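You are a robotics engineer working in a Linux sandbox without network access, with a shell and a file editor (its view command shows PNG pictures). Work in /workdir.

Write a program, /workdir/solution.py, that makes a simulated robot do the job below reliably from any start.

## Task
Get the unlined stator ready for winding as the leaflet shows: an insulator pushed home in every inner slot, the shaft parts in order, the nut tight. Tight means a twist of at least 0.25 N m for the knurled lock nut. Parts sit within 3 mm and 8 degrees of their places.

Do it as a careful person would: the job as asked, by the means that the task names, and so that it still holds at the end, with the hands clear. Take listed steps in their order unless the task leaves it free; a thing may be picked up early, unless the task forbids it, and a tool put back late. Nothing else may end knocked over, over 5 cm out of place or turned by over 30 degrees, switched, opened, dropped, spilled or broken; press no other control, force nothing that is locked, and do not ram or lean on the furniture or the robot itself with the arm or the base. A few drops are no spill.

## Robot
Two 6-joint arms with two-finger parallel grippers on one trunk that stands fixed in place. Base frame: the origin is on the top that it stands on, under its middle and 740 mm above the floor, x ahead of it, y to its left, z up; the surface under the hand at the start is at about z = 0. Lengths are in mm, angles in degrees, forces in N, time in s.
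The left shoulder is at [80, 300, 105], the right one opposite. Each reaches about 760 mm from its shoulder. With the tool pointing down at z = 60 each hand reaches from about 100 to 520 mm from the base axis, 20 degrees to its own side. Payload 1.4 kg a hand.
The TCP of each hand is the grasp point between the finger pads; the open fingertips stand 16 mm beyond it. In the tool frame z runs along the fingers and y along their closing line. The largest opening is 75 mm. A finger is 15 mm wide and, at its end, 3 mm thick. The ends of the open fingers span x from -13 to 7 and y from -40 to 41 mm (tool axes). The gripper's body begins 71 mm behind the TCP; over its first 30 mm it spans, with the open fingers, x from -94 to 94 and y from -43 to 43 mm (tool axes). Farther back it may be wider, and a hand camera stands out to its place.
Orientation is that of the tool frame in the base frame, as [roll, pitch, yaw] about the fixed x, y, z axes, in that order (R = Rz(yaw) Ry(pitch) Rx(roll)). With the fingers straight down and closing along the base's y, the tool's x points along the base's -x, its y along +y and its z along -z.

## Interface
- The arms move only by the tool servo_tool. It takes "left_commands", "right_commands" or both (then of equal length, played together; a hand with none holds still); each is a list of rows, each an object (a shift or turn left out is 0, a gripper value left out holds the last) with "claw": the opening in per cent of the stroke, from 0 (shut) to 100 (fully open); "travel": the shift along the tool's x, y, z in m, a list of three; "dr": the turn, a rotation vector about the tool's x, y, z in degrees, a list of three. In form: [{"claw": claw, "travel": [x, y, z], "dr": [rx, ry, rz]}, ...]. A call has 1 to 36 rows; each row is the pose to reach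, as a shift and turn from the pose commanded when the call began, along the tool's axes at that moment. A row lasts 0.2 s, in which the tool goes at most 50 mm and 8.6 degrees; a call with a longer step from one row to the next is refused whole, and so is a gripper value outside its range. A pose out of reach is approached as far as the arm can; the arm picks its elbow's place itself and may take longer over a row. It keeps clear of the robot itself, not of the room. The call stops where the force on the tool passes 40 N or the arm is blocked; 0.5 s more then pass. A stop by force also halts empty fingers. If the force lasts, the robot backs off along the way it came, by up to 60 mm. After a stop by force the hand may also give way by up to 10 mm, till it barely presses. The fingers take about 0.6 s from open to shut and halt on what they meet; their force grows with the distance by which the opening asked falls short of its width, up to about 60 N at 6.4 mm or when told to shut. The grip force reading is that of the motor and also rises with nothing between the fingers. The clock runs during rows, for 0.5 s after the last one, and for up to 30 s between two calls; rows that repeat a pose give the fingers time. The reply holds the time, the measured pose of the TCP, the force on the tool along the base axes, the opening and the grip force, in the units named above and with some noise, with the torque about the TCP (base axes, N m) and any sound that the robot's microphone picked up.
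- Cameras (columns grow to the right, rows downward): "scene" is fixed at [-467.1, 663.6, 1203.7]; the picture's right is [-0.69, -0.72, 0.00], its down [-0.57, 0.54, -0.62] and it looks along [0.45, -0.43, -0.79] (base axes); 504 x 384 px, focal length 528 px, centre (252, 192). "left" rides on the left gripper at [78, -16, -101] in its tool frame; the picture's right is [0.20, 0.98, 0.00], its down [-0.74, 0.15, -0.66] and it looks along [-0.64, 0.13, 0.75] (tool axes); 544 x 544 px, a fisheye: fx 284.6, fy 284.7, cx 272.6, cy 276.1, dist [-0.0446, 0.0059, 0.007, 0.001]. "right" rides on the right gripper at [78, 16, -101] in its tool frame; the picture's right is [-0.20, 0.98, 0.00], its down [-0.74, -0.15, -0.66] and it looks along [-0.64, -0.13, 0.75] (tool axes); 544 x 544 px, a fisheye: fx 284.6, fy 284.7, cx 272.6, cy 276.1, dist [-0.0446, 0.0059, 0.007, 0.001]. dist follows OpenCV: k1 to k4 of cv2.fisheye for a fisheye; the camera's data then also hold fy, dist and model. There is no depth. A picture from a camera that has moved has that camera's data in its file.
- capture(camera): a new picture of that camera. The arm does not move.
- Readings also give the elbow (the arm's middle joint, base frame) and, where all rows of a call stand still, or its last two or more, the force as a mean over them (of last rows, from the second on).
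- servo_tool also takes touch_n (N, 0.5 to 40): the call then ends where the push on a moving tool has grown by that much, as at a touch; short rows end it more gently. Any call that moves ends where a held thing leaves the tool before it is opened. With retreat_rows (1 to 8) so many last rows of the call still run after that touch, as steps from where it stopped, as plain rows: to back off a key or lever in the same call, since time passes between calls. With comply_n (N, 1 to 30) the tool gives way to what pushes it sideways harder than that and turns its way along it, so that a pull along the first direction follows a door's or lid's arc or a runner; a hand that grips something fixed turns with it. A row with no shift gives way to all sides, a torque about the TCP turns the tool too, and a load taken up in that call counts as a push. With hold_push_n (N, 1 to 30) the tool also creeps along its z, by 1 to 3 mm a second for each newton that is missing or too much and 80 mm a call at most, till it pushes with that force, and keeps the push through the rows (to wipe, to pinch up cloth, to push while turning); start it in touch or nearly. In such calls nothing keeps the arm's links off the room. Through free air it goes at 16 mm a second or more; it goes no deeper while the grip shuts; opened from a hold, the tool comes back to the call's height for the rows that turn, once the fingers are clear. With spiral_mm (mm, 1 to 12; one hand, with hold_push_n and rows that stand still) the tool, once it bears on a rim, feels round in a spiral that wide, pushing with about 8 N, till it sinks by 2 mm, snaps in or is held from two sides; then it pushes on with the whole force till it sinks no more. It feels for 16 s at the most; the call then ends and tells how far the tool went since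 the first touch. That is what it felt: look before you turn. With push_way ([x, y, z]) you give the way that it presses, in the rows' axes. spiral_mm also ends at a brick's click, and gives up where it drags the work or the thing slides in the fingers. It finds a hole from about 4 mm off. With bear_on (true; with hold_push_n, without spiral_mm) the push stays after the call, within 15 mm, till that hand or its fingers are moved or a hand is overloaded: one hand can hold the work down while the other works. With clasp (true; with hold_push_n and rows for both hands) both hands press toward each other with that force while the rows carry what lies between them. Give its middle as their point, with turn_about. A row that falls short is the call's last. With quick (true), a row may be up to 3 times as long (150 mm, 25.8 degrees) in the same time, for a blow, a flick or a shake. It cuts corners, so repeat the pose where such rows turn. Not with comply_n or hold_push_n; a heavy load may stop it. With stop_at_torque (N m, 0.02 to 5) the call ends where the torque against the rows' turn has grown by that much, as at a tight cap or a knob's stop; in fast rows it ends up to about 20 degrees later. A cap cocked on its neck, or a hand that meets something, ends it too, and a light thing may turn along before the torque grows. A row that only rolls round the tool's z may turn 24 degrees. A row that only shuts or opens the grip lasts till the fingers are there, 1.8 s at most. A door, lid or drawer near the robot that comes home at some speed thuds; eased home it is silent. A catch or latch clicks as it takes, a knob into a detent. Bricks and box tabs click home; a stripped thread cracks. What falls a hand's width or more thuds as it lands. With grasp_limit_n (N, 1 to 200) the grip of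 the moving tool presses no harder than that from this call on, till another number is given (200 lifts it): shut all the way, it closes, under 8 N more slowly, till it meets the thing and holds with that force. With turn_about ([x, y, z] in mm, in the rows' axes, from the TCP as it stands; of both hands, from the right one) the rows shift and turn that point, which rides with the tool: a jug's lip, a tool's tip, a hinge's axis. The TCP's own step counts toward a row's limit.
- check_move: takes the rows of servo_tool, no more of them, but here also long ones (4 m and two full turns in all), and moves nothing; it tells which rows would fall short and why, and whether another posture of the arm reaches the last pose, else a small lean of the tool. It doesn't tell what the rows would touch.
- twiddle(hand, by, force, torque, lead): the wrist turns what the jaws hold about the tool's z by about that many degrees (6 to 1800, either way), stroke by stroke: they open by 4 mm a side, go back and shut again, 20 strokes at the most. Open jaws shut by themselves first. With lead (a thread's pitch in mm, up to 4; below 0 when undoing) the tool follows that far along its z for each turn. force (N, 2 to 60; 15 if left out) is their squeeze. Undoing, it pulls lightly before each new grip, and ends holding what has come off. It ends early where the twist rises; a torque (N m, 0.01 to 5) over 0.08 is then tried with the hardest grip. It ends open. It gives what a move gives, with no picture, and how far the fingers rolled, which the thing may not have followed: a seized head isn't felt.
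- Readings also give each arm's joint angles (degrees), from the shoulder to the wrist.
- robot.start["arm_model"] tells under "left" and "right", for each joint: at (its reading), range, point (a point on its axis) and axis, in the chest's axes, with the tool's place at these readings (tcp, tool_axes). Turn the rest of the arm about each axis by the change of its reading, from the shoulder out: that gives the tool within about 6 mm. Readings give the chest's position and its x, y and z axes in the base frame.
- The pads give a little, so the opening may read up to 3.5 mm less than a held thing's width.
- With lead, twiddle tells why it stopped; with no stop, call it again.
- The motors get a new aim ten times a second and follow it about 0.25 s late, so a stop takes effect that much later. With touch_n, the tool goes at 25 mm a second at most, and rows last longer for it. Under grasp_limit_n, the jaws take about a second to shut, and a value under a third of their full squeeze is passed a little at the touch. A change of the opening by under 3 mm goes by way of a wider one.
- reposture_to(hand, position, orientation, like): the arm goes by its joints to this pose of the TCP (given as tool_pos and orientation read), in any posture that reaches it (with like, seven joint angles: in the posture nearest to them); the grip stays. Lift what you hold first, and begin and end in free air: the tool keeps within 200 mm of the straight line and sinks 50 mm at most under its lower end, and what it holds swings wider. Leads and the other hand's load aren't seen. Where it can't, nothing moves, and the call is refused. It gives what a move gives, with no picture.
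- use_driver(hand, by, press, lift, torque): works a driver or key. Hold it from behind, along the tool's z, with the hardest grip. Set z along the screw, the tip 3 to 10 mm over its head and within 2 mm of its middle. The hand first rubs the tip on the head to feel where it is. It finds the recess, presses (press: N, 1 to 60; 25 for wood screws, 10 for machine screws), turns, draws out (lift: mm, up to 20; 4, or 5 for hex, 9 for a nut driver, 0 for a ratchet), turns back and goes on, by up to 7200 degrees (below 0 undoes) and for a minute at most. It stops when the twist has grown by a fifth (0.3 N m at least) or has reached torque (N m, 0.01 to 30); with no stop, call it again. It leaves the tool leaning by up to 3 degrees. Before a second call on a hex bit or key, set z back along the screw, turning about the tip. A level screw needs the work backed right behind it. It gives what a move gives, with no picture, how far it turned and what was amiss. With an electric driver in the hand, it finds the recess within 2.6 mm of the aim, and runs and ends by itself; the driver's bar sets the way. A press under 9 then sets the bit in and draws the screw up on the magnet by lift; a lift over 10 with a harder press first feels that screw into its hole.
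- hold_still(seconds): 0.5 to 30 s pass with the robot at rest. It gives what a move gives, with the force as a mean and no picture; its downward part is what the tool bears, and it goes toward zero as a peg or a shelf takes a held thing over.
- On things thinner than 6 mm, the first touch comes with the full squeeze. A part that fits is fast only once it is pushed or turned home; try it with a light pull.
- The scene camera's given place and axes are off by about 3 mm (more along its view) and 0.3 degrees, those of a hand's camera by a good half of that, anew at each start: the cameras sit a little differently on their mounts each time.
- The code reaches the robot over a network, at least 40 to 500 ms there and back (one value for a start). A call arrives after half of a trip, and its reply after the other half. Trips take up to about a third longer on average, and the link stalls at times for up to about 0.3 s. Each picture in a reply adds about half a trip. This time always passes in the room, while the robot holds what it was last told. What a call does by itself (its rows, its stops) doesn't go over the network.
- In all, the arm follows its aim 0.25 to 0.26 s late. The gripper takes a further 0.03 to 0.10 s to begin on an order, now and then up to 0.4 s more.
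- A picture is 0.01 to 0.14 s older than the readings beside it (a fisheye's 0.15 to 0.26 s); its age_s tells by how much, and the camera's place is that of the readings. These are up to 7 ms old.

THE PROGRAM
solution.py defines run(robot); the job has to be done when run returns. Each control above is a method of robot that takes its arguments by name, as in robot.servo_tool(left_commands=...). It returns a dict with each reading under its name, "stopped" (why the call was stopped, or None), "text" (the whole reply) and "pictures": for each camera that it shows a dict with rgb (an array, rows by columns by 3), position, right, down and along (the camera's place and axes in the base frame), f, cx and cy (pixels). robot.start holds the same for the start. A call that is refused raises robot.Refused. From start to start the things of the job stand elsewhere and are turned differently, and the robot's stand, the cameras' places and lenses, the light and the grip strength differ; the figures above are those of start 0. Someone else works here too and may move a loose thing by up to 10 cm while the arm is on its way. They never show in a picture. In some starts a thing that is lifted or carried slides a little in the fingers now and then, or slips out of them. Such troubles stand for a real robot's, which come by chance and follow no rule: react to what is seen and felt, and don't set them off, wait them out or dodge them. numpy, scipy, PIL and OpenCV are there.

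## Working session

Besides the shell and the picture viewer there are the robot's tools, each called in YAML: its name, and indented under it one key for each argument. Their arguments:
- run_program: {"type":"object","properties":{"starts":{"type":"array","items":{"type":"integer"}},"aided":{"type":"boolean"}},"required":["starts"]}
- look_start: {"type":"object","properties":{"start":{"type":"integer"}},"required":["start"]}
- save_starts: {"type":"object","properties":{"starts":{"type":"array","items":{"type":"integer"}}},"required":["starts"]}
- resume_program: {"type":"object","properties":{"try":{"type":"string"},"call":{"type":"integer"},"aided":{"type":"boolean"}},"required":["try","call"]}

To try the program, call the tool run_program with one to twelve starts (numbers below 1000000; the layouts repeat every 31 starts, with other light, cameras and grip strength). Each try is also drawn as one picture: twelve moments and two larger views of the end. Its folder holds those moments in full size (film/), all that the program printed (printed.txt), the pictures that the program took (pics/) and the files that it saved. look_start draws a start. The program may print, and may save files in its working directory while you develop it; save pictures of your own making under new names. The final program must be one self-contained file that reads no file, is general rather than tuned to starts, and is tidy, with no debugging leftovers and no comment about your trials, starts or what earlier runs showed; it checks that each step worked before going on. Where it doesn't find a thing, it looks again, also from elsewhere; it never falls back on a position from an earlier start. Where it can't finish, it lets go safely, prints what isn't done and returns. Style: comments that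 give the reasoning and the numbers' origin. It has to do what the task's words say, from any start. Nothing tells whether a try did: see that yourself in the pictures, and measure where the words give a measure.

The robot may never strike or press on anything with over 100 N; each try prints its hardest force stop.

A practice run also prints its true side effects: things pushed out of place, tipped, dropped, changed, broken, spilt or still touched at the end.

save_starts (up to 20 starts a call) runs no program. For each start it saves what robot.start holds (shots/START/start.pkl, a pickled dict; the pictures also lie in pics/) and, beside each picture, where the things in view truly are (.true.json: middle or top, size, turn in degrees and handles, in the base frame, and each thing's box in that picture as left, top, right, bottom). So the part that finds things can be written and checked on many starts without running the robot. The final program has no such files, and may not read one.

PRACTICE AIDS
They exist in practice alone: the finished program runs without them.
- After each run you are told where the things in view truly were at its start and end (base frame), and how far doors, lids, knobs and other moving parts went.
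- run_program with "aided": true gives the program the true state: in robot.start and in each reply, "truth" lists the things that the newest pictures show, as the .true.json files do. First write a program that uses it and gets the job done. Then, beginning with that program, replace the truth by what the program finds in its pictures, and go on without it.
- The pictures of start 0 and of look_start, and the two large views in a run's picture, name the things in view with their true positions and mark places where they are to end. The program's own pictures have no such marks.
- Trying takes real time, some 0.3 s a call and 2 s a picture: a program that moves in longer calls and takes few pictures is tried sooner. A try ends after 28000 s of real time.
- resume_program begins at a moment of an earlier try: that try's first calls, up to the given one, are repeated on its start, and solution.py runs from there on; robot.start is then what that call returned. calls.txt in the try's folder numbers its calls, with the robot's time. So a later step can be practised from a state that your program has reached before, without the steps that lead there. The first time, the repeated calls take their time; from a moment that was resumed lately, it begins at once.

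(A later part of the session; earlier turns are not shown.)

```bash
cd /workdir && cat src/h_plan.py
```

```text
# ---------------------------------------------------------------- planning

FINGERTIP = block((-9, 4), (0,), (16,))
# What the robot keeps a hand away from on its own arm, as fitted to check_move's answers: the foot
# and the shoulder's drum, which turn with the first joint, and the upper arm.
HOUSING = np.concatenate([polar(49.0, np.arange(-90, 91, 12.0)) - z * UP for z in (45, 57, 69)]
                         + [polar(r, np.arange(-90, 121, 15.0))[:, [0, 2, 1]] + [20, y, 0]
                            for r, y in ((43, -21), (43, -7), (43, 7), (43, 21), (28, -21), (28, 21))])
UPPER_ARM = np.r_[block((25,), (-30, -15, 0, 15, 30), range(8, 270, 12)), block((10, -5), (-30, 30), range(8, 270, 12))]
PARKED_ARM = column(62, -100, 300, 10)
TILT, SLIDE = 11.0, 6.0                         # how a part is tilted and set off as it feels for its hole
INSERT_DEPTH = 10.0                             # deeper, the fingertips would be among the other cuffs
HOVER = 35.0                                    # from here the camera sees a held part over the shaft's top
ASLANT = 3.0                                    # the cost of a grasp in which the part may turn
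NUT_GRIP_LEVEL = 156.0                          # fingertips here hold the nut over all of its way down


def turned(pose, yaw):
    return pose * Pose([0, 0, 0], rot_z(yaw))


def clearance(arm, angles, opening, cloud, load=None):
    """The least gap in mm between the hand, with its load, and these points, its own arm or the bench.

    The fingertips themselves may come down to the bench.
    """
    tool, body, gap = arm.place(angles), hand(arm.side, round(opening)), 99.0

    def near(points):
        return points[(abs(points - [5, 0, -75]) < [135, 95, 155]).all(1)]

    if norm((tool.p - shoulder(arm.side))[:2]) < 280:
        # The robot goes by its readings, and its margin leaves about 6 mm for their errors.
        q = angles - arm.model.errors[OFFSET]
        own = Pose(shoulder(arm.side), rot_z(-arm.side * q[0])).out(np.r_[HOUSING, UPPER_ARM @ rot_y(q[1]).T + [20, 0, 0]])
        gap = min(body.gap(near(forward(arm.side, q).into(own))), body.gap(near(tool.into(own))) + 6)
    if norm((tool.p - shoulder(-arm.side))[:2]) < 320:
        cloud = np.r_[cloud, PARKED_ARM + shoulder(-arm.side)]
    # The forearm, about 64 mm wide, has to pass the mast.
    foot, reach = shoulder(arm.side)[:2], tool.out([-44, 0, -166])[:2] - shoulder(arm.side)[:2]
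    gap = min(gap, norm(foot + np.clip(-foot @ reach / (reach @ reach), 0, 1) * reach) - 56)
    points = near(tool.into(cloud))
    bench = tool.out(body.corners[body.corners[:, 2] < 10])[:, 2].min()
    return min(gap, body.gap(points), bench, 99.0 if load is None else load.gap(points))


def raised(arm, tool, height):
    """Joint angles that put the tool this much higher, pitched outward as far as the reach asks."""
    out = heading(tool.p - shoulder(arm.side))
    for pitch in [0] + list(range(3, 60, 3)):
        for pulled_in in (0, 1.5 * pitch):
            R = rot_z(out) @ rot_y(-pitch) @ rot_z(-out) @ tool.R
            angles = arm.solve(Pose(tool.p + height * UP - polar(pulled_in, out), R))
            if arm.room(angles) > 1:
                return angles
    return None


def overlook(arm, tool, opening, cloud):
    """Joint angles over a grasp from which the camera looks down on the part, as steeply as there is room."""
    lean = math.degrees(math.asin(-tool.R[2, 0]))
    for back in np.arange(lean - 10, 0, -8):
        angles = raised(arm, tool * Pose(PINCH, rot_y(back)) * Pose(-PINCH), 45)
        if angles is not None and clearance(arm, angles, opening, cloud) > 12:
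            return angles
    return raised(arm, tool, 45)


def route(arm, goal, cloud, load=None):
    """Corners of a way to these joint angles that keeps well clear of all, or None.

    The hand goes up from where it is, across, and down; the lowest such way with room is taken.
    """
    start, opening = arm.angles, max(arm.opening, arm.claw)
    lowest = FINGERTIP if load is None else load.corners

    def gap(angles):
        return min(clearance(arm, angles, opening, cloud, load), arm.place(angles).out(lowest)[:, 2].min())

    def climb(angles, level):
        tool = arm.place(angles)
        count = math.ceil((level - tool.p[2]) / 50)
        steps = [raised(arm, tool, (level - tool.p[2]) * (i + 1) / count) for i in range(count)]
        return [angles] + [step for step in steps if step is not None]

    def shortfall(corners, need):
        return max([need - gap(q) for a, b in zip(corners, corners[1:]) for q in arm.between(a, b, 14, 5)], default=0)

    best = 9.0, None
    ends = [min(12.0, gap(angles) - 1) for angles in (start, goal)]
    for level in (0, 110, 150, 205, 245):
        up, down = climb(start, level), climb(goal, level)[::-1]
        tight = max(shortfall(up, ends[0]), shortfall(down, ends[1]), 0)
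        middle = (up[-1] + down[0]) / 2
        for across in ([], [np.r_[middle[0], PARK[1:4], middle[4:]]]):
            # The arm trails its command and cuts corners by up to 15 mm.
            short = max(2 * tight, shortfall([up[-1]] + across + [down[0]], 20.0 if level else max(12.0, min(ends))) / 2)
            if short < best[0]:
                best = short, up[1:] + across + down
            if short <= 0:
                return best[1]
    return best[1]


class Grasp:
    """A way to hold a part: the tool's pose in the part's frame, with what the jaws then span."""

    def __init__(self, shape, rest, yaw, lean, point, cost, fits=False, tip_height=None):
        """For the part resting with these axes, pinch this point of it with the hand turned by yaw and
        leaning to its camera's side. Only a grasp that fits leaves the part free to go to its place."""
        R, point = rot_z(yaw) @ rot_y(-lean) @ DOWN, rest @ point
        if tip_height is not None:
            point[2] = (shape.corners @ rest[2]).min() + tip_height - ((FINGERTIP - PINCH) @ R[2]).min()
        across = shape.corners @ rest.T @ R[:, 1]
        point += R[:, 1] * ((across.max() + across.min()) / 2 - point @ R[:, 1])
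        self.tool = Pose([0, 0, 0], rest.T) * Pose(point - R @ PINCH, R)
        self.width, self.cost, self.fits = np.ptp(across), cost, fits
        self.opening = min(75.0, self.width + 14)


@functools.cache
def grasps(shape):
    level, found = np.eye(3), []
    if shape is INSULATOR:
        # Best by the wide end of the cuff, with the camera toward the shaft. On the near side of the stator
        # the wrist can't turn so far. There the broad backs of the fingers clear the shaft at a lean of 34
        # degrees, and their thick roots, with the cuff held by its two ends, at a lean of -24 degrees.
        for yaw, twist, lean in itertools.product((0, 180), (0, 13, -13), (5, 10, 0, 18, 34, -12, -24, -33)):
            found.append(Grasp(shape, level, yaw + twist, lean, [0, 0, 28.5], 0.02 * (abs(lean - 8) + abs(twist)), True))
        for yaw, twist, lean in itertools.product((90, 270), (0, 20, -20), (0, 18, 34, -12, -24, -33)):
            found.append(Grasp(shape, level, yaw + twist, lean, [-4.4, 0, 28], 0.4 + 0.02 * (abs(lean) + abs(twist)), lean < 0))
        # Gripped aslant, it may turn in the jaws, so that is only for getting it out of a tight spot.
        for yaw, lean in itertools.product((45, 135, 225, 315), (0, -12, -24, -33)):
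            found.append(Grasp(shape, level, yaw, lean, [-4.4, 0, 28], ASLANT))
    else:
        # The guard is held high, so that the fingertips stay above the cuffs until it is centred.
        tip_height = 5.5 if shape is GUARD else max(2.0, shape.height - 13)
        for lean in (12, 16, 20, 28, 8, 4, 0, 36, -12, -24, -33):
            found.append(Grasp(shape, level, 0, lean, [0, 0, 0], 0.02 * abs(lean - 12), True, tip_height))
    for rest in shape.rests[1:4]:
        cuff = heading(rest[:, 2]) + 180
        # Leaning by 42.5 degrees the camera just clears the bench, and so do the fingers' backs
        # once the part has been turned upright.
        for turn, end in ((0, max(shape.height - 6, shape.middle[2])), (180, 6.0))[:1 + (shape is INSULATOR)]:
            found.append(Grasp(shape, rest, cuff + turn, 42.5, [shape.middle[0], 0, end], 0.5, tip_height=0.5))
        for turn, lean in itertools.product((0, 180, 90, 270), (0, 25, -20, 38)):
            found.append(Grasp(shape, rest, cuff + turn, lean, shape.middle, 0.5 + 0.02 * abs(lean) + turn % 180 / 180, tip_height=1.0))
    return found


def twins(shape, pose):
    """The poses in which a part looks the same as in this one."""
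    if shape is INSULATOR:
        return [pose]
    ends = [Pose([0, 0, 0])] + [Pose(shape.height * UP, rot_x(180))] * int(pose.R[2, 2] < 0.9)
    return [pose * end * Pose([0, 0, 0], rot_z(k * SLOT_STEP)) for end in ends for k in range(SLOTS)]


def tilted(shape, mouth, tilt, slide, depth):
    """A part at the mouth of its slot or at the shaft's top, with its toe down and this deep, and drawn
    back by slide from what the toe is to meet. The toe is an insulator's narrow end, or a bore's edge."""
    toe, back = (-14.8, 1) if shape is INSULATOR else (-SHAFT_RADIUS, -0.5)
    R = rot_y(-tilt)
    return mouth * Pose([toe + back * slide, 0, -depth] - R @ [toe, 0, 0], R)


class Step:
    """Take a thing with this arm and grasp to a slot (its number), the shaft (None) or a pose on the bench."""

    def __init__(self, thing, arm, grasp, target):
        self.thing, self.arm, self.grasp, self.target = thing, arm, grasp, target
        self.tool, self.tries = grasp.tool, 0          # the tool in the part's frame, as last seen

    @property
    def hold(self):
        return self.arm, self.grasp

    @property
    def load(self):
        """A box round the held part, in the tool frame."""
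        corners = self.thing.shape.corners
        return Solids([self.tool.into(block(*zip(corners.min(0), corners.max(0))))])


class Planner:
    """Chooses arm, grasp and slot. A hold is a pair of arm and grasp; costs are small where all has room."""

    def __init__(self, scene, arms):
        self.scene, self.arms = scene, arms
        self.tables, self.failed = {}, collections.Counter()
        self.daring = 0.0                  # mm taken off the gap asked for round a part in a tight spot

    def ease(self, arm, tools, opening, cloud, room=4.0, gap=2.5):
        """The cost of going through these tool poses, or None if the arm can't."""
        postures = []
        for tool in tools:
            postures.append(arm.solve(tool))
            if arm.room(postures[-1]) < room:
                return None
        gaps = []
        for angles in postures:
            gaps.append(clearance(arm, angles, opening, cloud))
            if gaps[-1] < gap:
                return None
        # With the elbow under 55 degrees the arm is nearly straight, and comes to rest less exactly.
        return 0.2 * max(0.0, 10 - min(gaps)) + 0.03 * max(0.0, 15 - min(map(arm.room, postures))) \
            + 0.04 * max(0.0, 55 - postures[0][2])

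    def way_out(self, shape, pose, floor):
        """The first part of the lift: straight up, but aslant from under the stator's rim."""
        off = pose.out(shape.middle) - self.scene.stator.p
        under = floor == 0 and norm(off[:2]) < CORE_RADIUS + shape.radius + 14
        return 24 * UP + polar(16.0 * under, heading(off))

    def on_bench(self, hold, shape, pose, floor, cloud, room=3.0, gap=2.5):
        """The cheapest way for a hold to take up or put down a resting part, as (cost, tool), or None."""
        (arm, grasp), options = hold, []
        for twin in twins(shape, pose):
            tool = twin * grasp.tool
            # The jaws have to close level, on a hand that leans by 45 degrees at most.
            if abs(tool.R[2, 1]) < 0.09 and tool.R[2, 2] < -0.7 and tool.out(FINGERTIP)[:, 2].min() > floor - 1:
                cost = self.ease(arm, [tool, tool.moved(self.way_out(shape, pose, floor))], grasp.opening, cloud, room, gap)
                if cost is not None:
                    options.append((cost + grasp.cost + arm.doubt, tool))
        return min(options, key=lambda option: option[0], default=None)

    def in_slot(self, arm, tool_in_part, k, room=2.0, gap=3.0):
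        slot = self.scene.slot(k)
        parts = [tilted(INSULATOR, slot, *way) for way in ((TILT, 0, 3), (0, 0, INSERT_DEPTH + 2), (TILT, SLIDE, -12), (0, 0, -HOVER))]
        parts += [slot * Pose([0, 0, 0], rot_z(turn)) for turn in (-7, 7)]
        return self.ease(arm, [part * tool_in_part for part in parts], 22, self.scene.fixtures(), room, gap)

    def on_shaft(self, arm, tool_in_part, shape, turns):
        """The cost of threading a part on the shaft, for each of these turns that works."""
        seat, cloud, costs = self.scene.seat(shape), self.scene.fixtures(), {}
        for turn in turns:
            part = seat * Pose([0, 0, 0], rot_z(turn))
            tools = [part.moved((z - seat.p[2]) * UP) * tool_in_part for z in (SHAFT_TOP + 20, SHAFT_TOP - 8, seat.p[2])]
            cost = self.ease(arm, tools, 2 * shape.radius + 4, cloud, 2.0, 2.0)
            if cost is not None:
                costs[turn] = cost
        return costs

    def stroke(self, arm, tool_in_part, level):
        """The longest run of turns about the shaft, clockwise and 6 degrees apart, that a hand on the nut
        can go through with the nut's foot at that level. A nearly straight elbow (14 degrees) is too slack."""
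        cloud, runs = self.scene.fixtures(), [[]]
        behind = heading(shoulder(arm.side) - self.scene.stator.p) - heading(self.scene.stator.R[:, 0])
        for turn in behind - np.arange(0, 360, 6.0):
            tool = turned(self.scene.stator, turn).moved(level * UP) * tool_in_part
            if self.ease(arm, [tool], 48, cloud, 4.0) is not None and arm.solve(tool)[2] > 42:
                runs[-1].append(turn)
            else:
                runs.append([])
        return max(runs, key=len)

    def nut_hold(self, last_arm):
        """The arm, the grasp and the turns that give the longest strokes on the nut."""
        options = []
        for arm, lean in itertools.product(self.arms, (8, 14, 20, 28, 36)):
            tool = Grasp(NUT, np.eye(3), 0, lean, [0, 0, 0], 0, tip_height=0.0).tool
            turns = self.stroke(arm, tool, NUT_GRIP_LEVEL)
            options.append((len(turns) - 0.15 * lean + 2 * (arm is last_arm), arm, tool, turns))
        return max(options, key=lambda option: option[0])[1:]

    def goals(self, shape, places=None):
        """For each hold that can bring such a part to a place, by default a free one, the cost for each place."""
        key = shape, self.scene.stator
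        if key not in self.tables:
            table = {}
            for arm, grasp in itertools.product(self.arms, grasps(shape)):
                if grasp.fits and shape is INSULATOR:
                    costs = {k: self.in_slot(arm, grasp.tool, k) for k in range(SLOTS)}
                    table[arm, grasp] = {k: cost for k, cost in costs.items() if cost is not None}
                elif grasp.fits:
                    costs = self.on_shaft(arm, grasp.tool, shape, np.arange(SLOTS) * SLOT_STEP)
                    # The nut needs room for its strokes, too.
                    table[arm, grasp] = {None: min(costs.values()) + (8 if shape is NUT else 1) / len(costs)} if costs else {}
            self.tables[key] = table
        places = places or {None, *range(SLOTS)} - self.scene.lined
        table = {hold: {k: cost + hold[0].doubt + self.failed[hold, k] for k, cost in costs.items() if k in places}
                 for hold, costs in self.tables[key].items()}
        return {hold: costs for hold, costs in table.items() if costs}

    def pickups(self, thing, holds):
        cloud = self.scene.obstacles(thing)
        ways = {hold: self.on_bench(hold, thing.shape, thing.pose, thing.floor, cloud, 3.0, 2.5 - self.daring) for hold in holds}
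        return {hold: way[0] + self.failed[thing, hold] for hold, way in ways.items() if way is not None}

    def direct(self, things, last_arm):
        """The best step that brings one of these things straight to its place, or None.

        Things and places are matched as a whole, so that few are left for which a regrasp is needed.
        """
        goals = self.goals(things[0].shape)
        places = list({k for costs in goals.values() for k in costs})
        none = 20.0
        costs, holds = np.full((len(things), len(places)), none), {}
        for i, thing in enumerate(things):
            for hold, cost in self.pickups(thing, goals).items():
                for j, k in enumerate(places):
                    if cost + goals[hold].get(k, none) < costs[i, j]:
                        costs[i, j], holds[i, j] = cost + goals[hold][k], hold
        pairs = [pair for pair in zip(*linear_sum_assignment(costs)) if pair in holds]
        if not pairs:
            return None
        i, j = min(pairs, key=lambda pair: costs[pair] + 1.5 * (holds[pair][0] is not last_arm) + 2 * things[pair[0]].failures)
        return Step(things[i], *holds[i, j], places[j])

    def stages(self, thing):
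        """Poses on free spots of the bench in which the thing can wait for another grasp."""
        shape, upness = thing.shape, thing.pose.R[2, 2]
        rests = [np.eye(3)] + ([] if upness > 0.9 else [thing.pose.R] if upness > -0.9 else shape.rests[1:3])
        return [shape.resting(rot_z(yaw) @ R, spot, 0.0) for spot in self.scene.free_spots(thing) for R in rests
                for yaw in range(0, 360 if shape is INSULATOR or R[2, 2] < 0.9 else 1, 30)]

    def relay(self, thing, holding=None):
        """The first step of the shortest chain of regrasps that ends with the thing in its place, or None.

        The rest of the chain is kept with the thing, so that the next plan can only be shorter.
        """
        goals, stages, cloud = self.goals(thing.shape), self.stages(thing) + thing.chain, self.scene.obstacles(thing)
        holds = list(itertools.product(self.arms, grasps(thing.shape)))

        @functools.cache
        def cost_at(hold, stage):
            way = self.on_bench(hold, thing.shape, stage, 0.0, cloud, 6.0, 3.5)
            return math.inf if way is None else way[0]

        def cheapest(options):
            return min(options, key=lambda option: option[0], default=(math.inf, None))

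        def possible(options):
            return {key: option for key, option in options.items() if option[0] < math.inf}

        firsts = {holding: 0.0} if holding else self.pickups(thing, holds)
        in_hand = {hold: (cost, []) for hold, cost in firsts.items()}
        for _ in range(3):
            put_down = possible({stage: cheapest((cost + cost_at(hold, stage), chain + [(hold, stage)])
                                                 for hold, (cost, chain) in in_hand.items()) for stage in stages})
            cost, chain = cheapest((cost + cost_at(hold, stage) + min(goals[hold].values()), chain)
                                   for stage, (cost, chain) in put_down.items() for hold in goals)
            if cost < math.inf:
                thing.chain = [stage for _, stage in chain[1:]]
                return Step(thing, *chain[0][0], chain[0][1])
            in_hand = possible({hold: cheapest((cost + cost_at(hold, stage), chain) for stage, (cost, chain) in put_down.items())
                                for hold in holds})
        return None

    def next_step(self, shape, last_arm):
        """The next step for a part of this kind; the gaps asked for are cut only if there is no other."""
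        things = sorted((t for t in self.scene.things if t.shape is shape), key=lambda t: (t.failures, not t.upright))
        for self.daring in (0.0, 2.5, 5.0) if things else ():
            step = self.direct(things, last_arm)
            for thing in things:
                step = step or self.relay(thing)
            if step is not None:
                return step
        return None
```

```bash
cd /workdir && sed -n 1,330p src/i_job.py
```

```text
# --------------------------------------------------------------------- job

# Postures from which a hand's camera sees all of its half of the bench, with the hand over 200 mm up.
SURVEY = np.array([(0, 0, 85, 80, 90, 0), (40, 0, 85, 80, 90, 0), (62, 0, 85, 84, 85, 85), (25, 10, 75, 84, 85, 85),
                   (-15, 10, 75, 84, 85, 85), (-55, 10, 75, 84, 85, 85), (-85, -12, 96, 84, 90, -85),
                   (-45, -12, 96, 84, 90, -85), (-5, -12, 96, 84, 90, -85), (35, -12, 96, 84, 90, -85),
                   (70, -12, 96, 84, 90, -85), (15, -25, 108, 86, 90, 0), (-50, -10, 92, 84, 90, 0)], float)
# Yaw, roll and least pitch of the hand for looking at one place from several sides.
VANTAGES = [(-80, -10, 20), (-60, 12, 15), (0, 0, 40), (0, 0, 18), (60, -12, 15), (80, 10, 20)]
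NUT_TURNS = 8.0                        # the nut has 9 mm to go on a pitch of 1.5 mm; the rest is to spare
TIGHT = 0.42                           # N m: the task's 0.25 and what the friction in the reading may vary
PATIENCE = 30                          # steps without progress; a part that is regrasped thrice takes eight


def vantages(arm, point, lowest, kinds=VANTAGES):
    """Postures that have this point in the middle of the picture, with the tool no lower than that."""
    postures, bearing = [], heading(point - shoulder(arm.side))
    for yaw, roll, least in kinds:
        for pitch, distance in itertools.product(range(least, 61, 6), range(125, 300, 20)):
            R = rot_z(bearing) @ rot_y(-pitch) @ rot_x(roll) @ rot_z(yaw) @ DOWN
            tool = Pose(point - R @ [25, 0, distance], R)
            if tool.p[2] > lowest and distance < 129 + 4 * (pitch - least) and arm.room(arm.solve(tool)) > 3:
                postures.append(arm.solve(tool))
                break
    return postures


class Job:
    def __init__(self, robot):
        self.arms = [Arm(robot, "left"), Arm(robot, "right")]
        self.scene = self.planner = None
        self.arm = self.arms[0]            # the one at work; the other is parked
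        self.held = None                   # the step whose part is in the hand
        self.inspected = self.slots_checked = self.tight = False

    # ---- getting about

    def go(self, goal, rest=2):
        """Take the working arm, with what it holds, clear of everything to these joint angles."""
        way = None if goal is None else route(self.arm, goal, self.scene.obstacles(), self.held and self.held.load)
        if way is None:
            raise Mishap(f"the {self.arm.name} hand has no clear way")
        self.arm.travel(way, rest)

    def change_to(self, arm):
        if arm is not self.arm:
            self.go(PARK, 0)
            self.arm = arm

    # ---- looking

    def survey(self):
        """Find the stator, learn the arms' errors from how it shows, and find all the parts."""
        stator, sightings, views = None, [], []

        def sweep(arm, postures):
            nonlocal stator
            for angles in postures:
                arm.travel([angles], 2)
                views.append(arm.look())
                found = search_stator(views[-1], stator)
                if found is not None:
                    stator = found
                    sightings.append(Sighting(views[-1], stator))
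            arm.travel([PARK])

        # Straight up at first, then pitched outward, as the wrist can't stay upright any higher.
        for arm in self.arms:
            up = [raised(arm, arm.tool, height) for height in (25, 55, 85)]
            arm.travel(up + [PARK] * (arm is not self.arm))
        for arm in self.arms:
            sweep(arm, SURVEY)
        if stator is None:
            raise Mishap("the stator is nowhere to be seen")
        for arm in self.arms:
            stator = calibrate(self.arms, stator, sightings)
            if norm((stator.p - shoulder(arm.side))[:2]) < 680:
                sweep(arm, vantages(arm, stator.p + CORE_TOP * UP, 200))
        self.scene = Scene(calibrate(self.arms, stator, sightings))
        # An arm that has hardly seen the stator is still degrees out, and is left parked.
        self.arms = [arm for arm in self.arms if sum(s.arm is arm for s in sightings) >= 4]
        log('sightings', [sum(s.arm is arm for s in sightings) for arm in self.arms], 'stator', self.scene.stator.p)  #DBG
        if not self.arms:
            raise Mishap("the stator shows in too few pictures")
        self.arm, self.planner = self.arms[0], Planner(self.scene, self.arms)
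        views = [view for view in views if view.arm in self.arms]
        for view in views:
            view.pose = view.stance.camera(view.arm.model)
        self.scene.map_bench(views)
        self.scene.search(views)

    def tour(self, point, lowest):
        """Views of a point from several sides."""
        views = []
        for kinds in (VANTAGES[1::2], VANTAGES[::2]):
            for angles in vantages(self.arm, point, lowest, kinds):
                if len(views) < 3 and route(self.arm, angles, self.scene.obstacles(), self.held and self.held.load) is not None:
                    self.go(angles)
                    views.append(self.arm.look())
        return views

    def seek(self, thing, point):
        """Look round this point of the bench for a thing that isn't where it should be."""
        scene = self.scene
        others = scene.things = [other for other in scene.things if other is not thing]
        others, self.arm.claw = list(others), 75.0
        scene.update(self.tour(point * [1, 1, 0], 105))
        for found in scene.things:
            if found.shape is thing.shape and found not in others:
                log('found', found.shape.name, found.middle, found.pose.R[2, 2], found.floor, found.match)  #DBG
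                # It keeps its record, so that what has failed with it isn't tried again and again.
                thing.doubted = norm(found.middle - thing.middle) < 8
                thing.pose, thing.floor = found.pose, found.floor
                scene.things[scene.things.index(found)] = thing
                break

    def look_everywhere(self):
        views = []
        for arm in sorted(self.arms, key=lambda arm: arm is not self.arm):
            self.change_to(arm)
            arm.claw = 75.0
            self.go(PARK, 0)
            for angles in SURVEY:
                arm.travel([angles], 2)
                views.append(arm.look())
        self.scene.update(views)

    def inspect(self):
        """See from several sides where the stator stands now, and what is in it and on it."""
        scene, yaw, places = self.scene, heading(self.scene.stator.R[:, 0]), []
        if self.held is None:
            self.change_to(min(self.arms, key=lambda arm: norm(shoulder(arm.side) - scene.stator.p) - 120 * (arm is self.arm)))
            self.arm.claw = 75.0
        views = self.tour(scene.stator.p + CORE_TOP * UP, 200)
        for view in views:
            reckoned = view.pose
            found = scene.stator if lock_on_stator(view, scene.stator) else search_stator(view)
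            if found is not None:
                found = reckoned * view.pose.inv() * found
                places.append([*found.out(CORE_TOP * UP)[:2], yaw + wrap(heading(found.R[:, 0]) - yaw, SLOT_STEP)])
            view.pose = reckoned
        if not places:
            raise Mishap("the stator is nowhere to be seen")
        shift, turn = stator_frame(np.mean(places, 0)).apart(scene.stator)
        log('inspect', len(views), np.array(places) - [*scene.stator.p[:2], yaw])  #DBG
        if shift > 2.0 or turn > 1.5:
            scene.stator = stator_frame(np.mean(places, 0))
        views = [view for view in views if lock_on_stator(view, scene.stator)]
        for view in views: spy(view, NUT, scene.seat(GUARD), 'inspect')  #DBG
        if len(views) >= 2:
            scene.take_stock(views)
        self.inspected = True
        return views

    def sight_stator(self, view):
        """Lock a view on the stator. Gives the map from the scene to the arm's own reckoning there.

        If the hand hides too much of it, the reckoning alone is good to a millimetre after an inspection.
        """
        reckoned = view.pose
        if lock_on_stator(view, self.scene.stator):
            log('lock', len(view.eyelets[0]), (reckoned * view.pose.inv()).out(self.scene.stator.p + CORE_TOP * UP) - self.scene.stator.p - CORE_TOP * UP)  #DBG
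        elif not self.inspected:
            self.inspect()
            raise Mishap("the stator didn't show where it was, and has been looked at again")
        return reckoned * view.pose.inv()

    def hover(self, tool):
        """Come down beside the shaft, having seen from above it that the stator is still there. Gives the view."""
        self.go(raised(self.arm, tool, 45), 1)
        self.sight_stator(self.arm.look())
        self.go(self.arm.solve(tool))
        return self.arm.look()

    def sight_load(self, view):
        """See how the part sits in the jaws: they centre it, but it may have slid or swung between them."""
        step, shape = self.held, self.held.thing.shape
        if not self.holds_well():
            raise Mishap(f"the {shape.name} has turned in the jaws")
        tool = view.pose * view.arm.model.seat.inv()
        part, (x, y, z), still = tool * step.tool.inv(), tool.R.T, np.zeros(3)
        # Its distance from the camera hardly shows in a picture, and is left as the grasp gave it.
        across = np.cross(y, part.out(shape.middle) - view.pose.p)
        ways = [np.r_[across / norm(across), still], np.r_[0.6 * y, still], np.r_[still, 2.5 * y]]
        log('prior', pose_miss(step.grasp.tool * tool.inv() * part, Pose([0, 0, 0])))  #DBG
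        spy(view, shape, part, 'prior')  #DBG
        match, part = refine(view, shape, part, np.array(ways), tool.out(PINCH), cost=0.004, least=0.2)
        log('in hand', match, pose_miss(step.grasp.tool * tool.inv() * part, Pose([0, 0, 0])))  #DBG
        spy(view, shape, part, 'hand')  #DBG
        if shape is PLATE:
            turn, clarity = notch_turn(view, part)
            log('notches', turn, clarity)  #DBG
            part = turned(part, turn * (clarity > 0.3))
        step.tool = part.inv() * tool

    # ---- taking and putting down

    def holds_well(self, width=None):
        """Whether the jaws span the part as planned. The pads give, so they read up to 3.5 mm less."""
        return -4.5 < self.arm.opening - (width or self.held.grasp.width) < 2.0

    def pick(self, step):
        """Take the step's part, unless a close look shows that it has to be planned anew."""
        arm, thing, grasp, shape = step.arm, step.thing, step.grasp, step.thing.shape
        self.change_to(arm)
        cloud, gap = self.scene.obstacles(thing), 0.5 - self.planner.daring
        tool = self.planner.on_bench(step.hold, shape, thing.pose, thing.floor, cloud, 3.0, gap + 2)[1]
        arm.claw = grasp.opening
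        self.go(overlook(arm, tool, grasp.opening, cloud))
        before, view = thing.pose, arm.look()
        seen = self.scene.confirm(thing, view)
        spy(view, shape, thing.pose, 'pick')  #DBG
        log('close look', seen, pose_miss(thing.pose, before))  #DBG
        if not seen and not thing.doubted:
            self.seek(thing, thing.middle)
            return
        tool, way_out = thing.pose * before.inv() * tool, self.planner.way_out(shape, thing.pose, thing.floor)
        shift, turn = thing.pose.apart(before)
        if shift > 10 or turn > 20 or self.planner.ease(arm, [tool, tool.moved(way_out)], grasp.opening, cloud, 0.5, gap) is None:
            return
        if arm.tool.apart(tool)[1] > 8:
            self.go(raised(arm, tool, 35), 0)
        arm.settle(tool, 0.7 * way_out, 1.4)
        arm.grip(0, grasp_limit_n=25 if shape is INSULATOR else 40)
        log('width', arm.opening, grasp.width)  #DBG
        # A part that is gripped aslant may well turn, and is only to be put down anyway.
        if not self.holds_well(grasp.width) and not (grasp.cost >= ASLANT and arm.opening > 8):
            if arm.opening < 3 and not seen:
                self.scene.mirages.append((shape, thing.middle))
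            arm.grip(grasp.opening)
            arm.shift(way_out)
            self.seek(thing, thing.middle)
            raise Mishap(f"the jaws didn't close on the {shape.name}")
        self.scene.things.remove(thing)
        # The part is held as far off as the hand stood, except across the jaws, which centre it.
        off = tool.inv() * arm.tool
        self.held, step.tool = step, grasp.tool * Pose(off.p * [1, 0, 1], off.R)
        arm.burden, self.inspected, thing.doubted = WEIGHTS[shape], False, False
        arm.shift(way_out, 5)

    def let_go(self, opening):
        self.held, self.arm.burden = None, 0.0
        self.arm.grip(opening)

    def shelve(self):
        """Give up on what the held part was to do: it goes back on the bench."""
        step = self.held
        self.planner.failed[step.hold, step.target] += 2
        plan = self.planner.relay(step.thing, step.hold)
        step.target, step.tries = step.thing.pose if plan is None else plan.target, 0

    def put_down(self):
        """Set the part on the bench, level, for another grasp."""
        arm, step, shape = self.arm, self.held, self.held.thing.shape
        floor = round(step.target.out(shape.corners)[:, 2].min())
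        way = self.planner.on_bench(step.hold, shape, step.target, floor, self.scene.obstacles(step.thing), 0.5, -3.0)
        if way is None:
            raise Mishap(f"there is no room to put the {shape.name} down")
        part = way[1] * step.grasp.tool.inv()
        self.go(raised(arm, way[1], 30))
        if self.holds_well():
            self.sight_load(arm.look())
        tool = part * step.tool
        arm.settle(tool.moved(8 * UP), 10 * UP, 2.0)
        arm.press([tool.moved(h * UP) for h in (5, 2, 0, 0, 0)], [-f * UP for f in (0, 0, 0, 1, 2)], step.tool.into([0, 0, 0]))
        shift = (arm.tool.p - tool.p) * [1, 1, 0]
        log('put down', pose_miss(arm.tool, tool))  #DBG
        arm.press([tool], [0 * UP], PINCH)
        self.let_go(max(step.grasp.opening, arm.opening + 14))
        step.thing.pose, step.thing.floor = part.moved(shift), floor
        self.scene.things.append(step.thing)
        arm.shift(24 * UP)

    # ---- fitting

    def bear(self, parts, forces, rest=1):
        """Lead the held part through these poses with these forces on its foot. Gives where it gets to."""
        step = self.held
        self.arm.press([part * step.tool for part in parts], forces, step.tool.into([-4, 0, 0]), rest)
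        return self.arm.tool * step.tool.inv()

    def feel_in(self, mouth):
        """Dip the tilted part's toe in, slide it along till it is caught, and bring the part upright.

        This finds a hole that is 2 mm off, with forces of 2 N at the most. Gives how deep the part is.
        """
        shape = self.held.thing.shape
        ahead, dip = (-mouth.R[:, 0], 4.0) if shape is INSULATOR else (mouth.R[:, 0], 3.0)
        self.arm.settle(tilted(shape, mouth, TILT, SLIDE, -2) * self.held.tool, 10 * UP, 1.1)
        ways = [(TILT, SLIDE, depth) for depth in (0, dip - 1.5, dip)] + [(TILT, slide, dip) for slide in (4, 2, 0.5, 0.5)] \
            + [(tilt, 0.3, dip) for tilt in (8, 5, 2, 0, 0)]
        forces = [0 * UP, 0 * UP, -UP] + [push * ahead - UP for push in (0.3, 0.6, 1, 1.5)] + [ahead - 2 * UP] * 5
        part = self.bear([tilted(shape, mouth, *way) for way in ways], forces)
        log('upright', pose_miss(mouth.inv() * part, Pose([0, 0, 0])))  #DBG
        return mouth.p[2] - part.p[2]

    def line_slot(self):
        arm, step, k = self.arm, self.held, self.held.target
        view = self.hover(self.scene.slot(k).moved(HOVER * UP) * step.tool)
        slot = self.sight_stator(view) * self.scene.slot(k)
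        self.sight_load(view)
        depth = self.feel_in(slot)
        if depth < 5:
            # The narrow end is caught, so a turn about it brings the wide end over the slot.
            toe = Pose([-TEARDROP_LENGTH, 0, 0])
            wiggle = [(turned(slot * toe, yaw) * toe.inv()).moved(-6 * UP) for yaw in (0, 3, 6, 8, 5, 2, 0, -3, -6, -8, -5, -2, 0)]
            depth = slot.p[2] - self.bear(wiggle, [-2 * UP] * len(wiggle)).p[2]
            log('wiggled', depth)  #DBG
        if depth > 4:
            part = self.bear([slot.moved(-down * UP) for down in (7, 9, INSERT_DEPTH, INSERT_DEPTH)], [-UP] * 4)
            depth = slot.p[2] - part.p[2]
            log('down', pose_miss(slot.inv() * part, Pose([0, 0, 0])))  #DBG
        if depth < INSERT_DEPTH - 3:
            raise Mishap(f"the insulator didn't go into slot {k}")
        self.let_go(step.grasp.width + 6)
        self.scene.lined.add(k)
        self.scene.proud.add(k)
        arm.shift(16 * UP)
        self.push_home(k, slot, step.grasp.tool.R)

    def push_home(self, k, slot, axes):
        """Press on the cuff with the fingertips, held a little apart so that they bear on its rim."""
        arm, tip = self.arm, min(FINGERTIP, key=lambda tip: tip @ axes[2])
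        # Tips that lie across the cuff bear on the flank under their lower corner.
        aside = 0.85 * axes[1] @ (tip - FINGERTIP.mean(0))
        home = slot * Pose([-6, aside, INSULATOR.height - BODY_LENGTH] - axes @ tip, axes)
        arm.claw = 4.0
        arm.follow(arm.line(arm.tool, home.moved(18 * UP), 8), 2)
        arm.press([home.moved(h * UP) for h in (14, 10, 6, 3, 0, 0, 0, 0)], [-f * UP for f in (0, 0, 0, 0, 1, 3, 6, 8)], tip)
        left = arm.tool.p[2] - home.p[2]
```

```bash
cd /workdir && sed -n 331,610p src/i_job.py; cat dev/hooks.py dev/job.py dev/r3.py
```

```text
        log('pushed', pose_miss(home.inv() * arm.tool, Pose([0, 0, 0]))[:3], 'left', left)  #DBG
        arm.follow(arm.line(home, home.moved(24 * UP), 8))
        # With no cuff under them, the 8 N would have taken the tips over 3 mm deeper.
        if not -2.5 < left < 1.5:
            self.inspect()
            raise Mishap(f"the insulator in slot {k} didn't feel home")
        self.scene.proud.discard(k)

    def push_again(self, k):
        costs = self.planner.goals(INSULATOR, {k})
        if not costs:
            raise Mishap(f"slot {k} is out of reach")
        arm, grasp = hold = min(costs, key=lambda hold: costs[hold][k] + hold[1].cost)
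        self.planner.failed[hold, k] += 0.5
        self.change_to(arm)
        arm.claw = 4.0
        slot = self.sight_stator(self.hover(self.scene.slot(k).moved(20 * UP) * grasp.tool)) * self.scene.slot(k)
        self.push_home(k, slot, grasp.tool.R)

    def thread(self):
        """Put a shaft part over the shaft's top and lead it down to its seat."""
        arm, step, shape = self.arm, self.held, self.held.thing.shape
        costs = self.planner.on_shaft(arm, step.tool, shape, np.arange(SLOTS) * SLOT_STEP)
        if not costs:
            raise Mishap(f"the {shape.name} can't be threaded on with this grasp")
        turn = min(costs, key=costs.get)
        if shape is NUT:
            # It starts as far anticlockwise as it can, for a long first stroke.
            turns = self.planner.stroke(arm, step.tool, SHAFT_TOP + 3) or [turn]
            turn = max(costs, key=lambda turn: wrap(turn - np.mean(turns)) - 20 * costs[turn])
        top = turned(self.scene.stator, turn).moved(SHAFT_TOP * UP)
        self.go(arm.solve(top.moved(20 * UP) * step.tool))
        view = arm.look()
        top = self.sight_stator(view) * top
        self.sight_load(view)
        if shape is NUT:
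            return self.start_nut(top, (turn - turns[-1] + 20) % 360 - 20)
        depth = self.feel_in(top)
        travel = SHAFT_TOP - self.scene.seat(shape).p[2]
        while depth < travel - 1.0:
            aim = min(travel, depth + 12)
            part = self.bear([top.moved(-down * UP) for down in np.linspace(depth, aim, 5)[1:]], [-UP] * 4, 2)
            log('lower', aim, pose_miss(top.inv() * part, Pose([0, 0, 0])))  #DBG
            if top.p[2] - part.p[2] < aim - 1.5:
                stir = [1.5 * polar(1.0, angle) - 2 * UP for angle in range(0, 720, 60)] + [-2 * UP]
                part = self.bear([part.moved(-UP)] * len(stir), stir)
                log('stir', pose_miss(top.inv() * part, Pose([0, 0, 0])))  #DBG
            if top.p[2] - part.p[2] < depth + 1:
                break
            depth = top.p[2] - part.p[2]
        if depth < travel - 2.5:
            arm.shift((depth + 10) * UP)
            raise Mishap(f"the {shape.name} didn't go down the shaft")
        for _ in range(3 * (shape is PLATE)):
            view = arm.look()
            lock_on_stator(view, self.scene.stator)
            turn, clarity = notch_turn(view, self.scene.seat(PLATE))
            log('notches at seat', turn, clarity)  #DBG
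            if abs(turn) < 2.5 or clarity < 0.3:
                break
            part = self.bear([turned(part, -turn)] * 2, [-UP] * 2)
        self.let_go(step.grasp.width + 4)
        self.scene.stack.append(shape)
        arm.shift((travel + 10) * UP, 10)

    def start_nut(self, top, sweep):
        """Set the nut on the shaft's top, turn it clockwise by sweep under a light push, and try it with a pull."""
        arm = self.arm
        arm.settle(top.moved(2 * UP) * self.held.tool, 8 * UP, 1.1)
        self.bear([top] * 4, [-push * UP for push in range(4)], 2)
        parts = [turned(top, -turn) for turn in np.linspace(0, sweep, math.ceil(abs(sweep) / 6) + 1)]
        low = self.bear(parts, [-3 * UP] * len(parts), 2).p[2]
        lifted = self.bear(parts[-1:] * 3, [0 * UP, 2 * UP, 4 * UP], 2).p[2] - low
        log('nut started', sweep, low - top.p[2], 'lifted', lifted)  #DBG
        # A loose nut would have followed the 4 N by over 2 mm.
        if lifted > 1.7:
            raise Mishap("the nut's thread didn't take")
        self.bear(parts[-1:] * 2, [-UP] * 2)
        self.let_go(48)
        self.scene.stack.append(NUT)
        arm.shift(20 * UP)

    def wind(self, tools, down):
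        """Turn the nut through these tool poses under a push. Gives the twist against that, friction included."""
        try:
            self.arm.press(tools, [-down * UP] * len(tools), PINCH, 2)
        except Mishap:
            # Jaws that slip round a seated nut are reported as having lost it.
            if "left the tool" not in str(self.arm.reply["stopped"]):
                raise
            return math.inf
        return self.arm.torque[2]

    def tighten(self):
        """Run the nut down in strokes, with so light a grip that the jaws slip when it seats; then pull it tight."""
        arm, tool, turns = self.planner.nut_hold(self.arm)
        if len(turns) < 5:
            raise Mishap("there is no room to turn the nut")
        self.change_to(arm)
        arm.claw, middle = 48.0, len(turns) // 2
        self.go(raised(arm, turned(self.scene.stator, turns[middle]).moved(NUT_GRIP_LEVEL * UP) * tool, 34))
        base = self.sight_stator(arm.look()) * self.scene.stator.moved(NUT_GRIP_LEVEL * UP)
        tools = [turned(base, turn) * tool for turn in turns]
        arm.settle(tools[middle], 20 * UP, 2.0)
        at, idle, seated = middle, [], False
        for _ in range(math.ceil(NUT_TURNS * 360 / (turns[0] - turns[-1]))):
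            arm.follow([arm.solve(tool) for tool in tools[at::-1]], 2)
            if arm.adrift:
                arm.settle(tools[0], 4 * UP, 2.0)
            at = 0
            arm.grip(0, grasp_limit_n=60 if seated else 15)
            if not self.holds_well(2 * NUT.radius):
                arm.grip(48)
                self.scene.stack.remove(NUT)
                raise Mishap("the nut isn't on the shaft")
            # Seated, the thread stiffens by 0.025 N m a degree, so it is turned on by one step of 6 degrees
            # at a time. A push of 15 N keeps the stator from turning along.
            was_seated, rising = seated, 0
            while at < len(tools) - 1 and seated == was_seated and not self.tight:
                last = min(len(tools) - 1, at + (1 if seated else 9))
                twist, at = self.wind(tools[at + 1:last + 1], 15 if seated else 3), last
                friction = np.median(idle) if len(idle) > 2 else 0.08
                log('wind', at, seated, twist, friction, arm.tool.p - tools[at].p, arm.opening)  #DBG
                if not seated:
                    idle.append(twist)
                    seated = twist > friction + 0.1
                elif twist < math.inf:
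                    rising += twist > friction + 0.3
                    self.tight = twist > friction + TIGHT or rising > 2
            if was_seated:
                arm.press([tools[at]], [0 * UP], PINCH)
            arm.grip(48)
            if self.tight:
                break
        arm.shift(30 * UP)
        match, rise = rise_over(self.inspect(), NUT, self.scene.seat(NUT), np.arange(-3, 12, 0.25))
        log('nut height', match, rise)  #DBG
        if not self.tight or match > LIKELY and rise > 2:
            self.tight = False
            raise Mishap("the nut isn't down on the collar")

    # ---- the whole

    def undone(self):
        """What is still to be done, in its order."""
        empty = SLOTS - len(self.scene.lined) if self.scene else SLOTS
        return [f"line {empty} of the slots"] * (empty > 0) + ["push the insulators home"] * bool(empty or self.scene.proud) \
            + [f"put on the {shape.name}" for shape in SHAFT_PARTS[len(self.scene.stack) if self.scene else 0:]] \
            + ["tighten the nut"] * (not self.tight)

    def fetch(self, shape):
        if not any(thing.shape is shape for thing in self.scene.things):
            self.inspect()
            if self.scene.missing(shape) > 0:
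                self.look_everywhere()
            if self.scene.missing(shape) > 0 and not any(thing.shape is shape for thing in self.scene.things):
                self.scene.mirages = []
                raise Mishap(f"no {shape.name} is to be seen")
            return
        step = self.planner.next_step(shape, self.arm)
        if step is None:
            self.look_everywhere()
            raise Mishap(f"no {shape.name} is within reach")
        log_step(self, step)  #DBG
        step.thing.failures += 1
        self.planner.failed[step.thing, step.hold] += 1
        self.pick(step)

    def deliver(self):
        step = self.held
        if step.tries >= 3 or step.target in self.scene.lined:
            self.shelve()
        step.tries += 1
        if isinstance(step.target, Pose):
            self.put_down()
        elif step.target is None:
            self.thread()
        else:
            self.line_slot()

    def advance(self):
        """Do the next thing that has to be done."""
        scene = self.scene
        if self.held is None: checkpoint(self)  #DBG
        if self.held is not None:
            self.deliver()
        elif scene.proud:
            self.push_again(min(scene.proud))
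        elif len(scene.lined) < SLOTS:
            self.fetch(INSULATOR)
            self.slots_checked = False
        elif not self.slots_checked:
            self.inspect()
            self.slots_checked = not scene.proud
        elif len(scene.stack) < len(SHAFT_PARTS):
            self.fetch(SHAFT_PARTS[len(scene.stack)])
        else:
            self.tighten()

    def back_off(self):
        """Rise from where the hand has got to: clear of the shaft if it holds a ring that may be on it."""
        arm = self.arm
        on_shaft = norm((arm.tool.out(PINCH) - self.scene.stator.p)[:2]) < 20
        height = max(SHAFT_TOP + 45 - arm.tool.p[2], 0) if on_shaft else 24.0 * (arm.tool.p[2] < 130)
        steps = [raised(arm, arm.tool, h) for h in np.arange(6, height + 1, 6)]
        if steps and steps[0] is not None:
            arm.follow([angles for angles in steps if angles is not None])

    def recover(self):
        """After a mishap, back off and find out what has become of the part."""
        arm, step = self.arm, self.held
        if step is None:
            if arm.claw == 0:
                arm.grip(min(75.0, arm.opening + 12))
            self.back_off()
            return
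        arm.grip(0)
        place = arm.tool.p
        if arm.opening < 3:
            self.let_go(4)
            self.back_off()
            if norm((place - self.scene.stator.p)[:2]) < CORE_RADIUS + 30:
                self.inspect()
            if self.scene.missing(step.thing.shape) > 0:
                self.seek(step.thing, place)
            return
        self.back_off()
        if not self.holds_well() and not isinstance(step.target, Pose):
            self.shelve()

    def work(self):
        """Go on until all is done, or until nothing has come of many steps in a row."""
        self.survey()
        self.carry_on()

    def carry_on(self):
        best, idle = 0, 0
        while not self.tight:
            try:
                self.advance()
            except Mishap as mishap:
                print(mishap)
                log('MISHAP', mishap)  #DBG
                with contextlib.suppress(Mishap):
                    self.recover()
            done = len(self.scene.lined) + len(self.scene.stack)
            best, idle = max(best, done), (idle + 1) * (done <= best)
            if idle > PATIENCE:
                return

    def finish(self):
        """Put down what is still held, and take the hands clear."""
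        if self.held is not None:
            with contextlib.suppress(Mishap):
                self.shelve()
                self.put_down()
        if self.held is not None:
            self.let_go(75.0)
        if self.scene is not None:
            with contextlib.suppress(Mishap):
                self.back_off()
                self.go(PARK, 0)


def run(robot):
    job = Job(robot)
    try:
        job.work()
    except Mishap as mishap:
        print(mishap)
    job.finish()
    print("Not done: " + "; ".join(job.undone()) if job.undone() else "The stator is ready for winding.")


# ---- development only ----
import pickle as _pickle, time as _time
np.set_printoptions(suppress=True, precision=2, linewidth=170)
class _Spy:
    def __init__(s, robot):
        s._r = robot; s.start = robot.start; s.Refused = robot.Refused; s.log = []; s.n = 0; s.f = open('log.pkl', 'wb'); s.tag = ''
        s._dump(dict(call='start', n=0, reply=s._strip(robot.start)))
    def _strip(s, r):
        r = dict(r)
        if 'pictures' in r: r['pictures'] = {c: dict(p, rgb=cv2.imencode('.jpg', p['rgb'][:, :, ::-1], [cv2.IMWRITE_JPEG_QUALITY, 98, cv2.IMWRITE_JPEG_SAMPLING_FACTOR, cv2.IMWRITE_JPEG_SAMPLING_FACTOR_444])[1]) for c, p in r['pictures'].items()}
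        return r
    def _dump(s, e): _pickle.dump(e, s.f); s.f.flush()
    def note(s, **kw): s._dump(dict(call='note', n=s.n, **kw))
    def __getattr__(s, name):
        f = getattr(s._r, name)
        def g(**kw):
            t = _time.time(); r = f(**kw); s.n += 1; s.last = r
            s._dump(dict(call=name, n=s.n, args=kw, reply=s._strip(r), real=_time.time() - t, tag=s.tag))
            return r
        return g
# ---- dev harness for the job ----
import json as _json, os as _os
np.set_printoptions(suppress=True, precision=1, linewidth=200)
_R = None; _shots = []
_ALL = SHAFT_PARTS + [INSULATOR]
def log(*a):
    print('   ', _R.n, *[round(float(x), 2) if isinstance(x, (float, np.floating)) else x for x in a])
def log_step(job, st):
    R = st.grasp.tool.R; tg = st.target
    print('STEP n=%d t=%.0f' % (_R.n, job.arm.reply['time']), st.thing.shape.name, st.thing.middle, 'up' if st.thing.upright else 'lying', st.arm.name,
          'yaw %d lean %d' % (heading(-R[:, 0]), round(math.degrees(math.acos(-R[2, 2])))), '->', ('bench', tg.p, 'up' if tg.R[2, 2] > .9 else 'lying') if isinstance(tg, Pose) else tg)
def spy(view, shape, pose, tag):
    _R.note(tag=tag, shape=_ALL.index(shape), pose=(pose.p, pose.R), cam=(view.pose.p, view.pose.R), arm=view.arm.name, opening=view.opening, errors=view.arm.model.errors)
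    if tag == 'prior': return
    u = np.round(view.pixels(pose.out(shape.middle))); half = 70 if shape is INSULATOR else 105; k = 210 / half / 1.5
    im = cv2.resize(cv2.getRectSubPix(view.rgb, (2 * half,) * 2, tuple(map(float, np.clip(u, 0, 543)))), (280, 280), interpolation=cv2.INTER_CUBIC)
    P, N = outline(view, shape, pose); ok = view.shows(pose.out(P))
    for p, o in zip((view.pixels(pose.out(P)) - u + half) * k - 0.5, ok): cv2.circle(im, tuple(np.round(p).astype(int)), 1, (255, 0, 255) if o else (255, 255, 0), -1)
    cv2.putText(im, '%d %s' % (_R.n, tag), (2, 14), 0, 0.5, (255, 255, 0)); cv2.imwrite('spy_%04d_%s.jpg' % (_R.n, tag), im[:, :, ::-1])
def _P(p): return (p.p, p.R)
def checkpoint(job):
    sc = job.scene
    st = dict(arms={a.name: (a.model.errors, a.command, a.trim, a.way, a.claw, a.adrift, a.doubt) for a in job.arms}, arm=job.arm.name, stator=_P(sc.stator),
              things=[(_ALL.index(t.shape), _P(t.pose), t.floor, t.failures) for t in sc.things], lined=sc.lined, proud=sc.proud, checked=job.slots_checked, chains=[[_P(c) for c in t.chain] for t in sc.things], stack=[_ALL.index(s) for s in sc.stack],
              clear=np.packbits(sc.clear), behind=np.packbits(sc.behind), racks=[_P(r) for r in sc.racks], boards=sc.boards)
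    _pickle.dump(st, open('state_%d.pkl' % _R.n, 'wb'))
def restore(job, path):
    st = _pickle.load(open(path, 'rb')); job.arms = [a for a in job.arms if a.name in st['arms']]
    for a in job.arms:
        e, a.command, a.trim, a.way, a.claw, a.adrift, a.doubt = st['arms'][a.name]; a.model = ArmModel(a.side, e)
        if a.name == st['arm']: job.arm = a
    sc = job.scene = Scene(Pose(*st['stator'])); job.planner = Planner(sc, job.arms); sh = MAP.shape[:2]
    for i, p, f, n in st['things']: sc.things.append(Thing(_ALL[i], Pose(*p), f)); sc.things[-1].failures = n
    sc.lined, sc.stack, sc.racks, sc.boards = set(st['lined']), [_ALL[i] for i in st['stack']], [Pose(*r) for r in st['racks']], st['boards']
    sc.proud, job.slots_checked = set(st.get('proud', ())), st.get('checked', False)
    for t, c in zip(sc.things, st.get('chains', [])): t.chain = [Pose(*p) for p in c]
    sc.clear, sc.behind = (np.unpackbits(st[k])[:sh[0] * sh[1]].reshape(sh) > 0 for k in ('clear', 'behind'))
def _entries(run):
    f = open('/workdir/runs/%s/log.pkl' % run, 'rb')
    while True:
        try: yield _pickle.load(f)
        except EOFError: return
def begin(robot):
    """Job, surveyed or restored as /workdir/dev/resume.json says: [[run, call], ...]."""
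    global _R
    _R = _Spy(robot); job = Job(_R)
    if robot.start['time'] > 1:
        def off(c):
            es = [e for e in _entries(c[0]) if e['n'] <= c[1] and 'left_tool_pos' in e.get('reply', {})]
            if not es: return 50
            e = es[-1]
            return sum(norm(np.array(e['reply'][k]) - robot.start[k]) for k in ('left_tool_pos', 'right_tool_pos')) + abs(e['reply']['time'] - robot.start['time'])
        run, n = min(_json.load(open('/workdir/dev/resume.json')), key=off); _R.n = n; print('resumed', run, n, off((run, n)))
        m = max(k for k in (int(f[6:-4]) for f in _os.listdir('/workdir/runs/' + run) if f.startswith('state_')) if k <= n)
        restore(job, '/workdir/runs/%s/state_%d.pkl' % (run, m))
        for e in _entries(run):
            if e['call'] == 'servo_tool' and m < e['n'] <= n:
                for a in job.arms:
                    rows = e['args'].get(a.name + '_commands')
                    if rows:
                        a.command = inverse(a.side, forward(a.side, a.command) * Pose(np.array(rows[-1]['travel']) * 1000, from_rotvec(rows[-1]['dr']))); a.claw = rows[-1]['claw'] * 0.75; job.arm = a
    else: job.survey()
    return job
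def run(robot):
    import traceback
    job = begin(robot)
    try: job.carry_on()
    except Exception: traceback.print_exc(); return
    job.finish(); print('END', job.undone(), job.arm.reply['time'])
```

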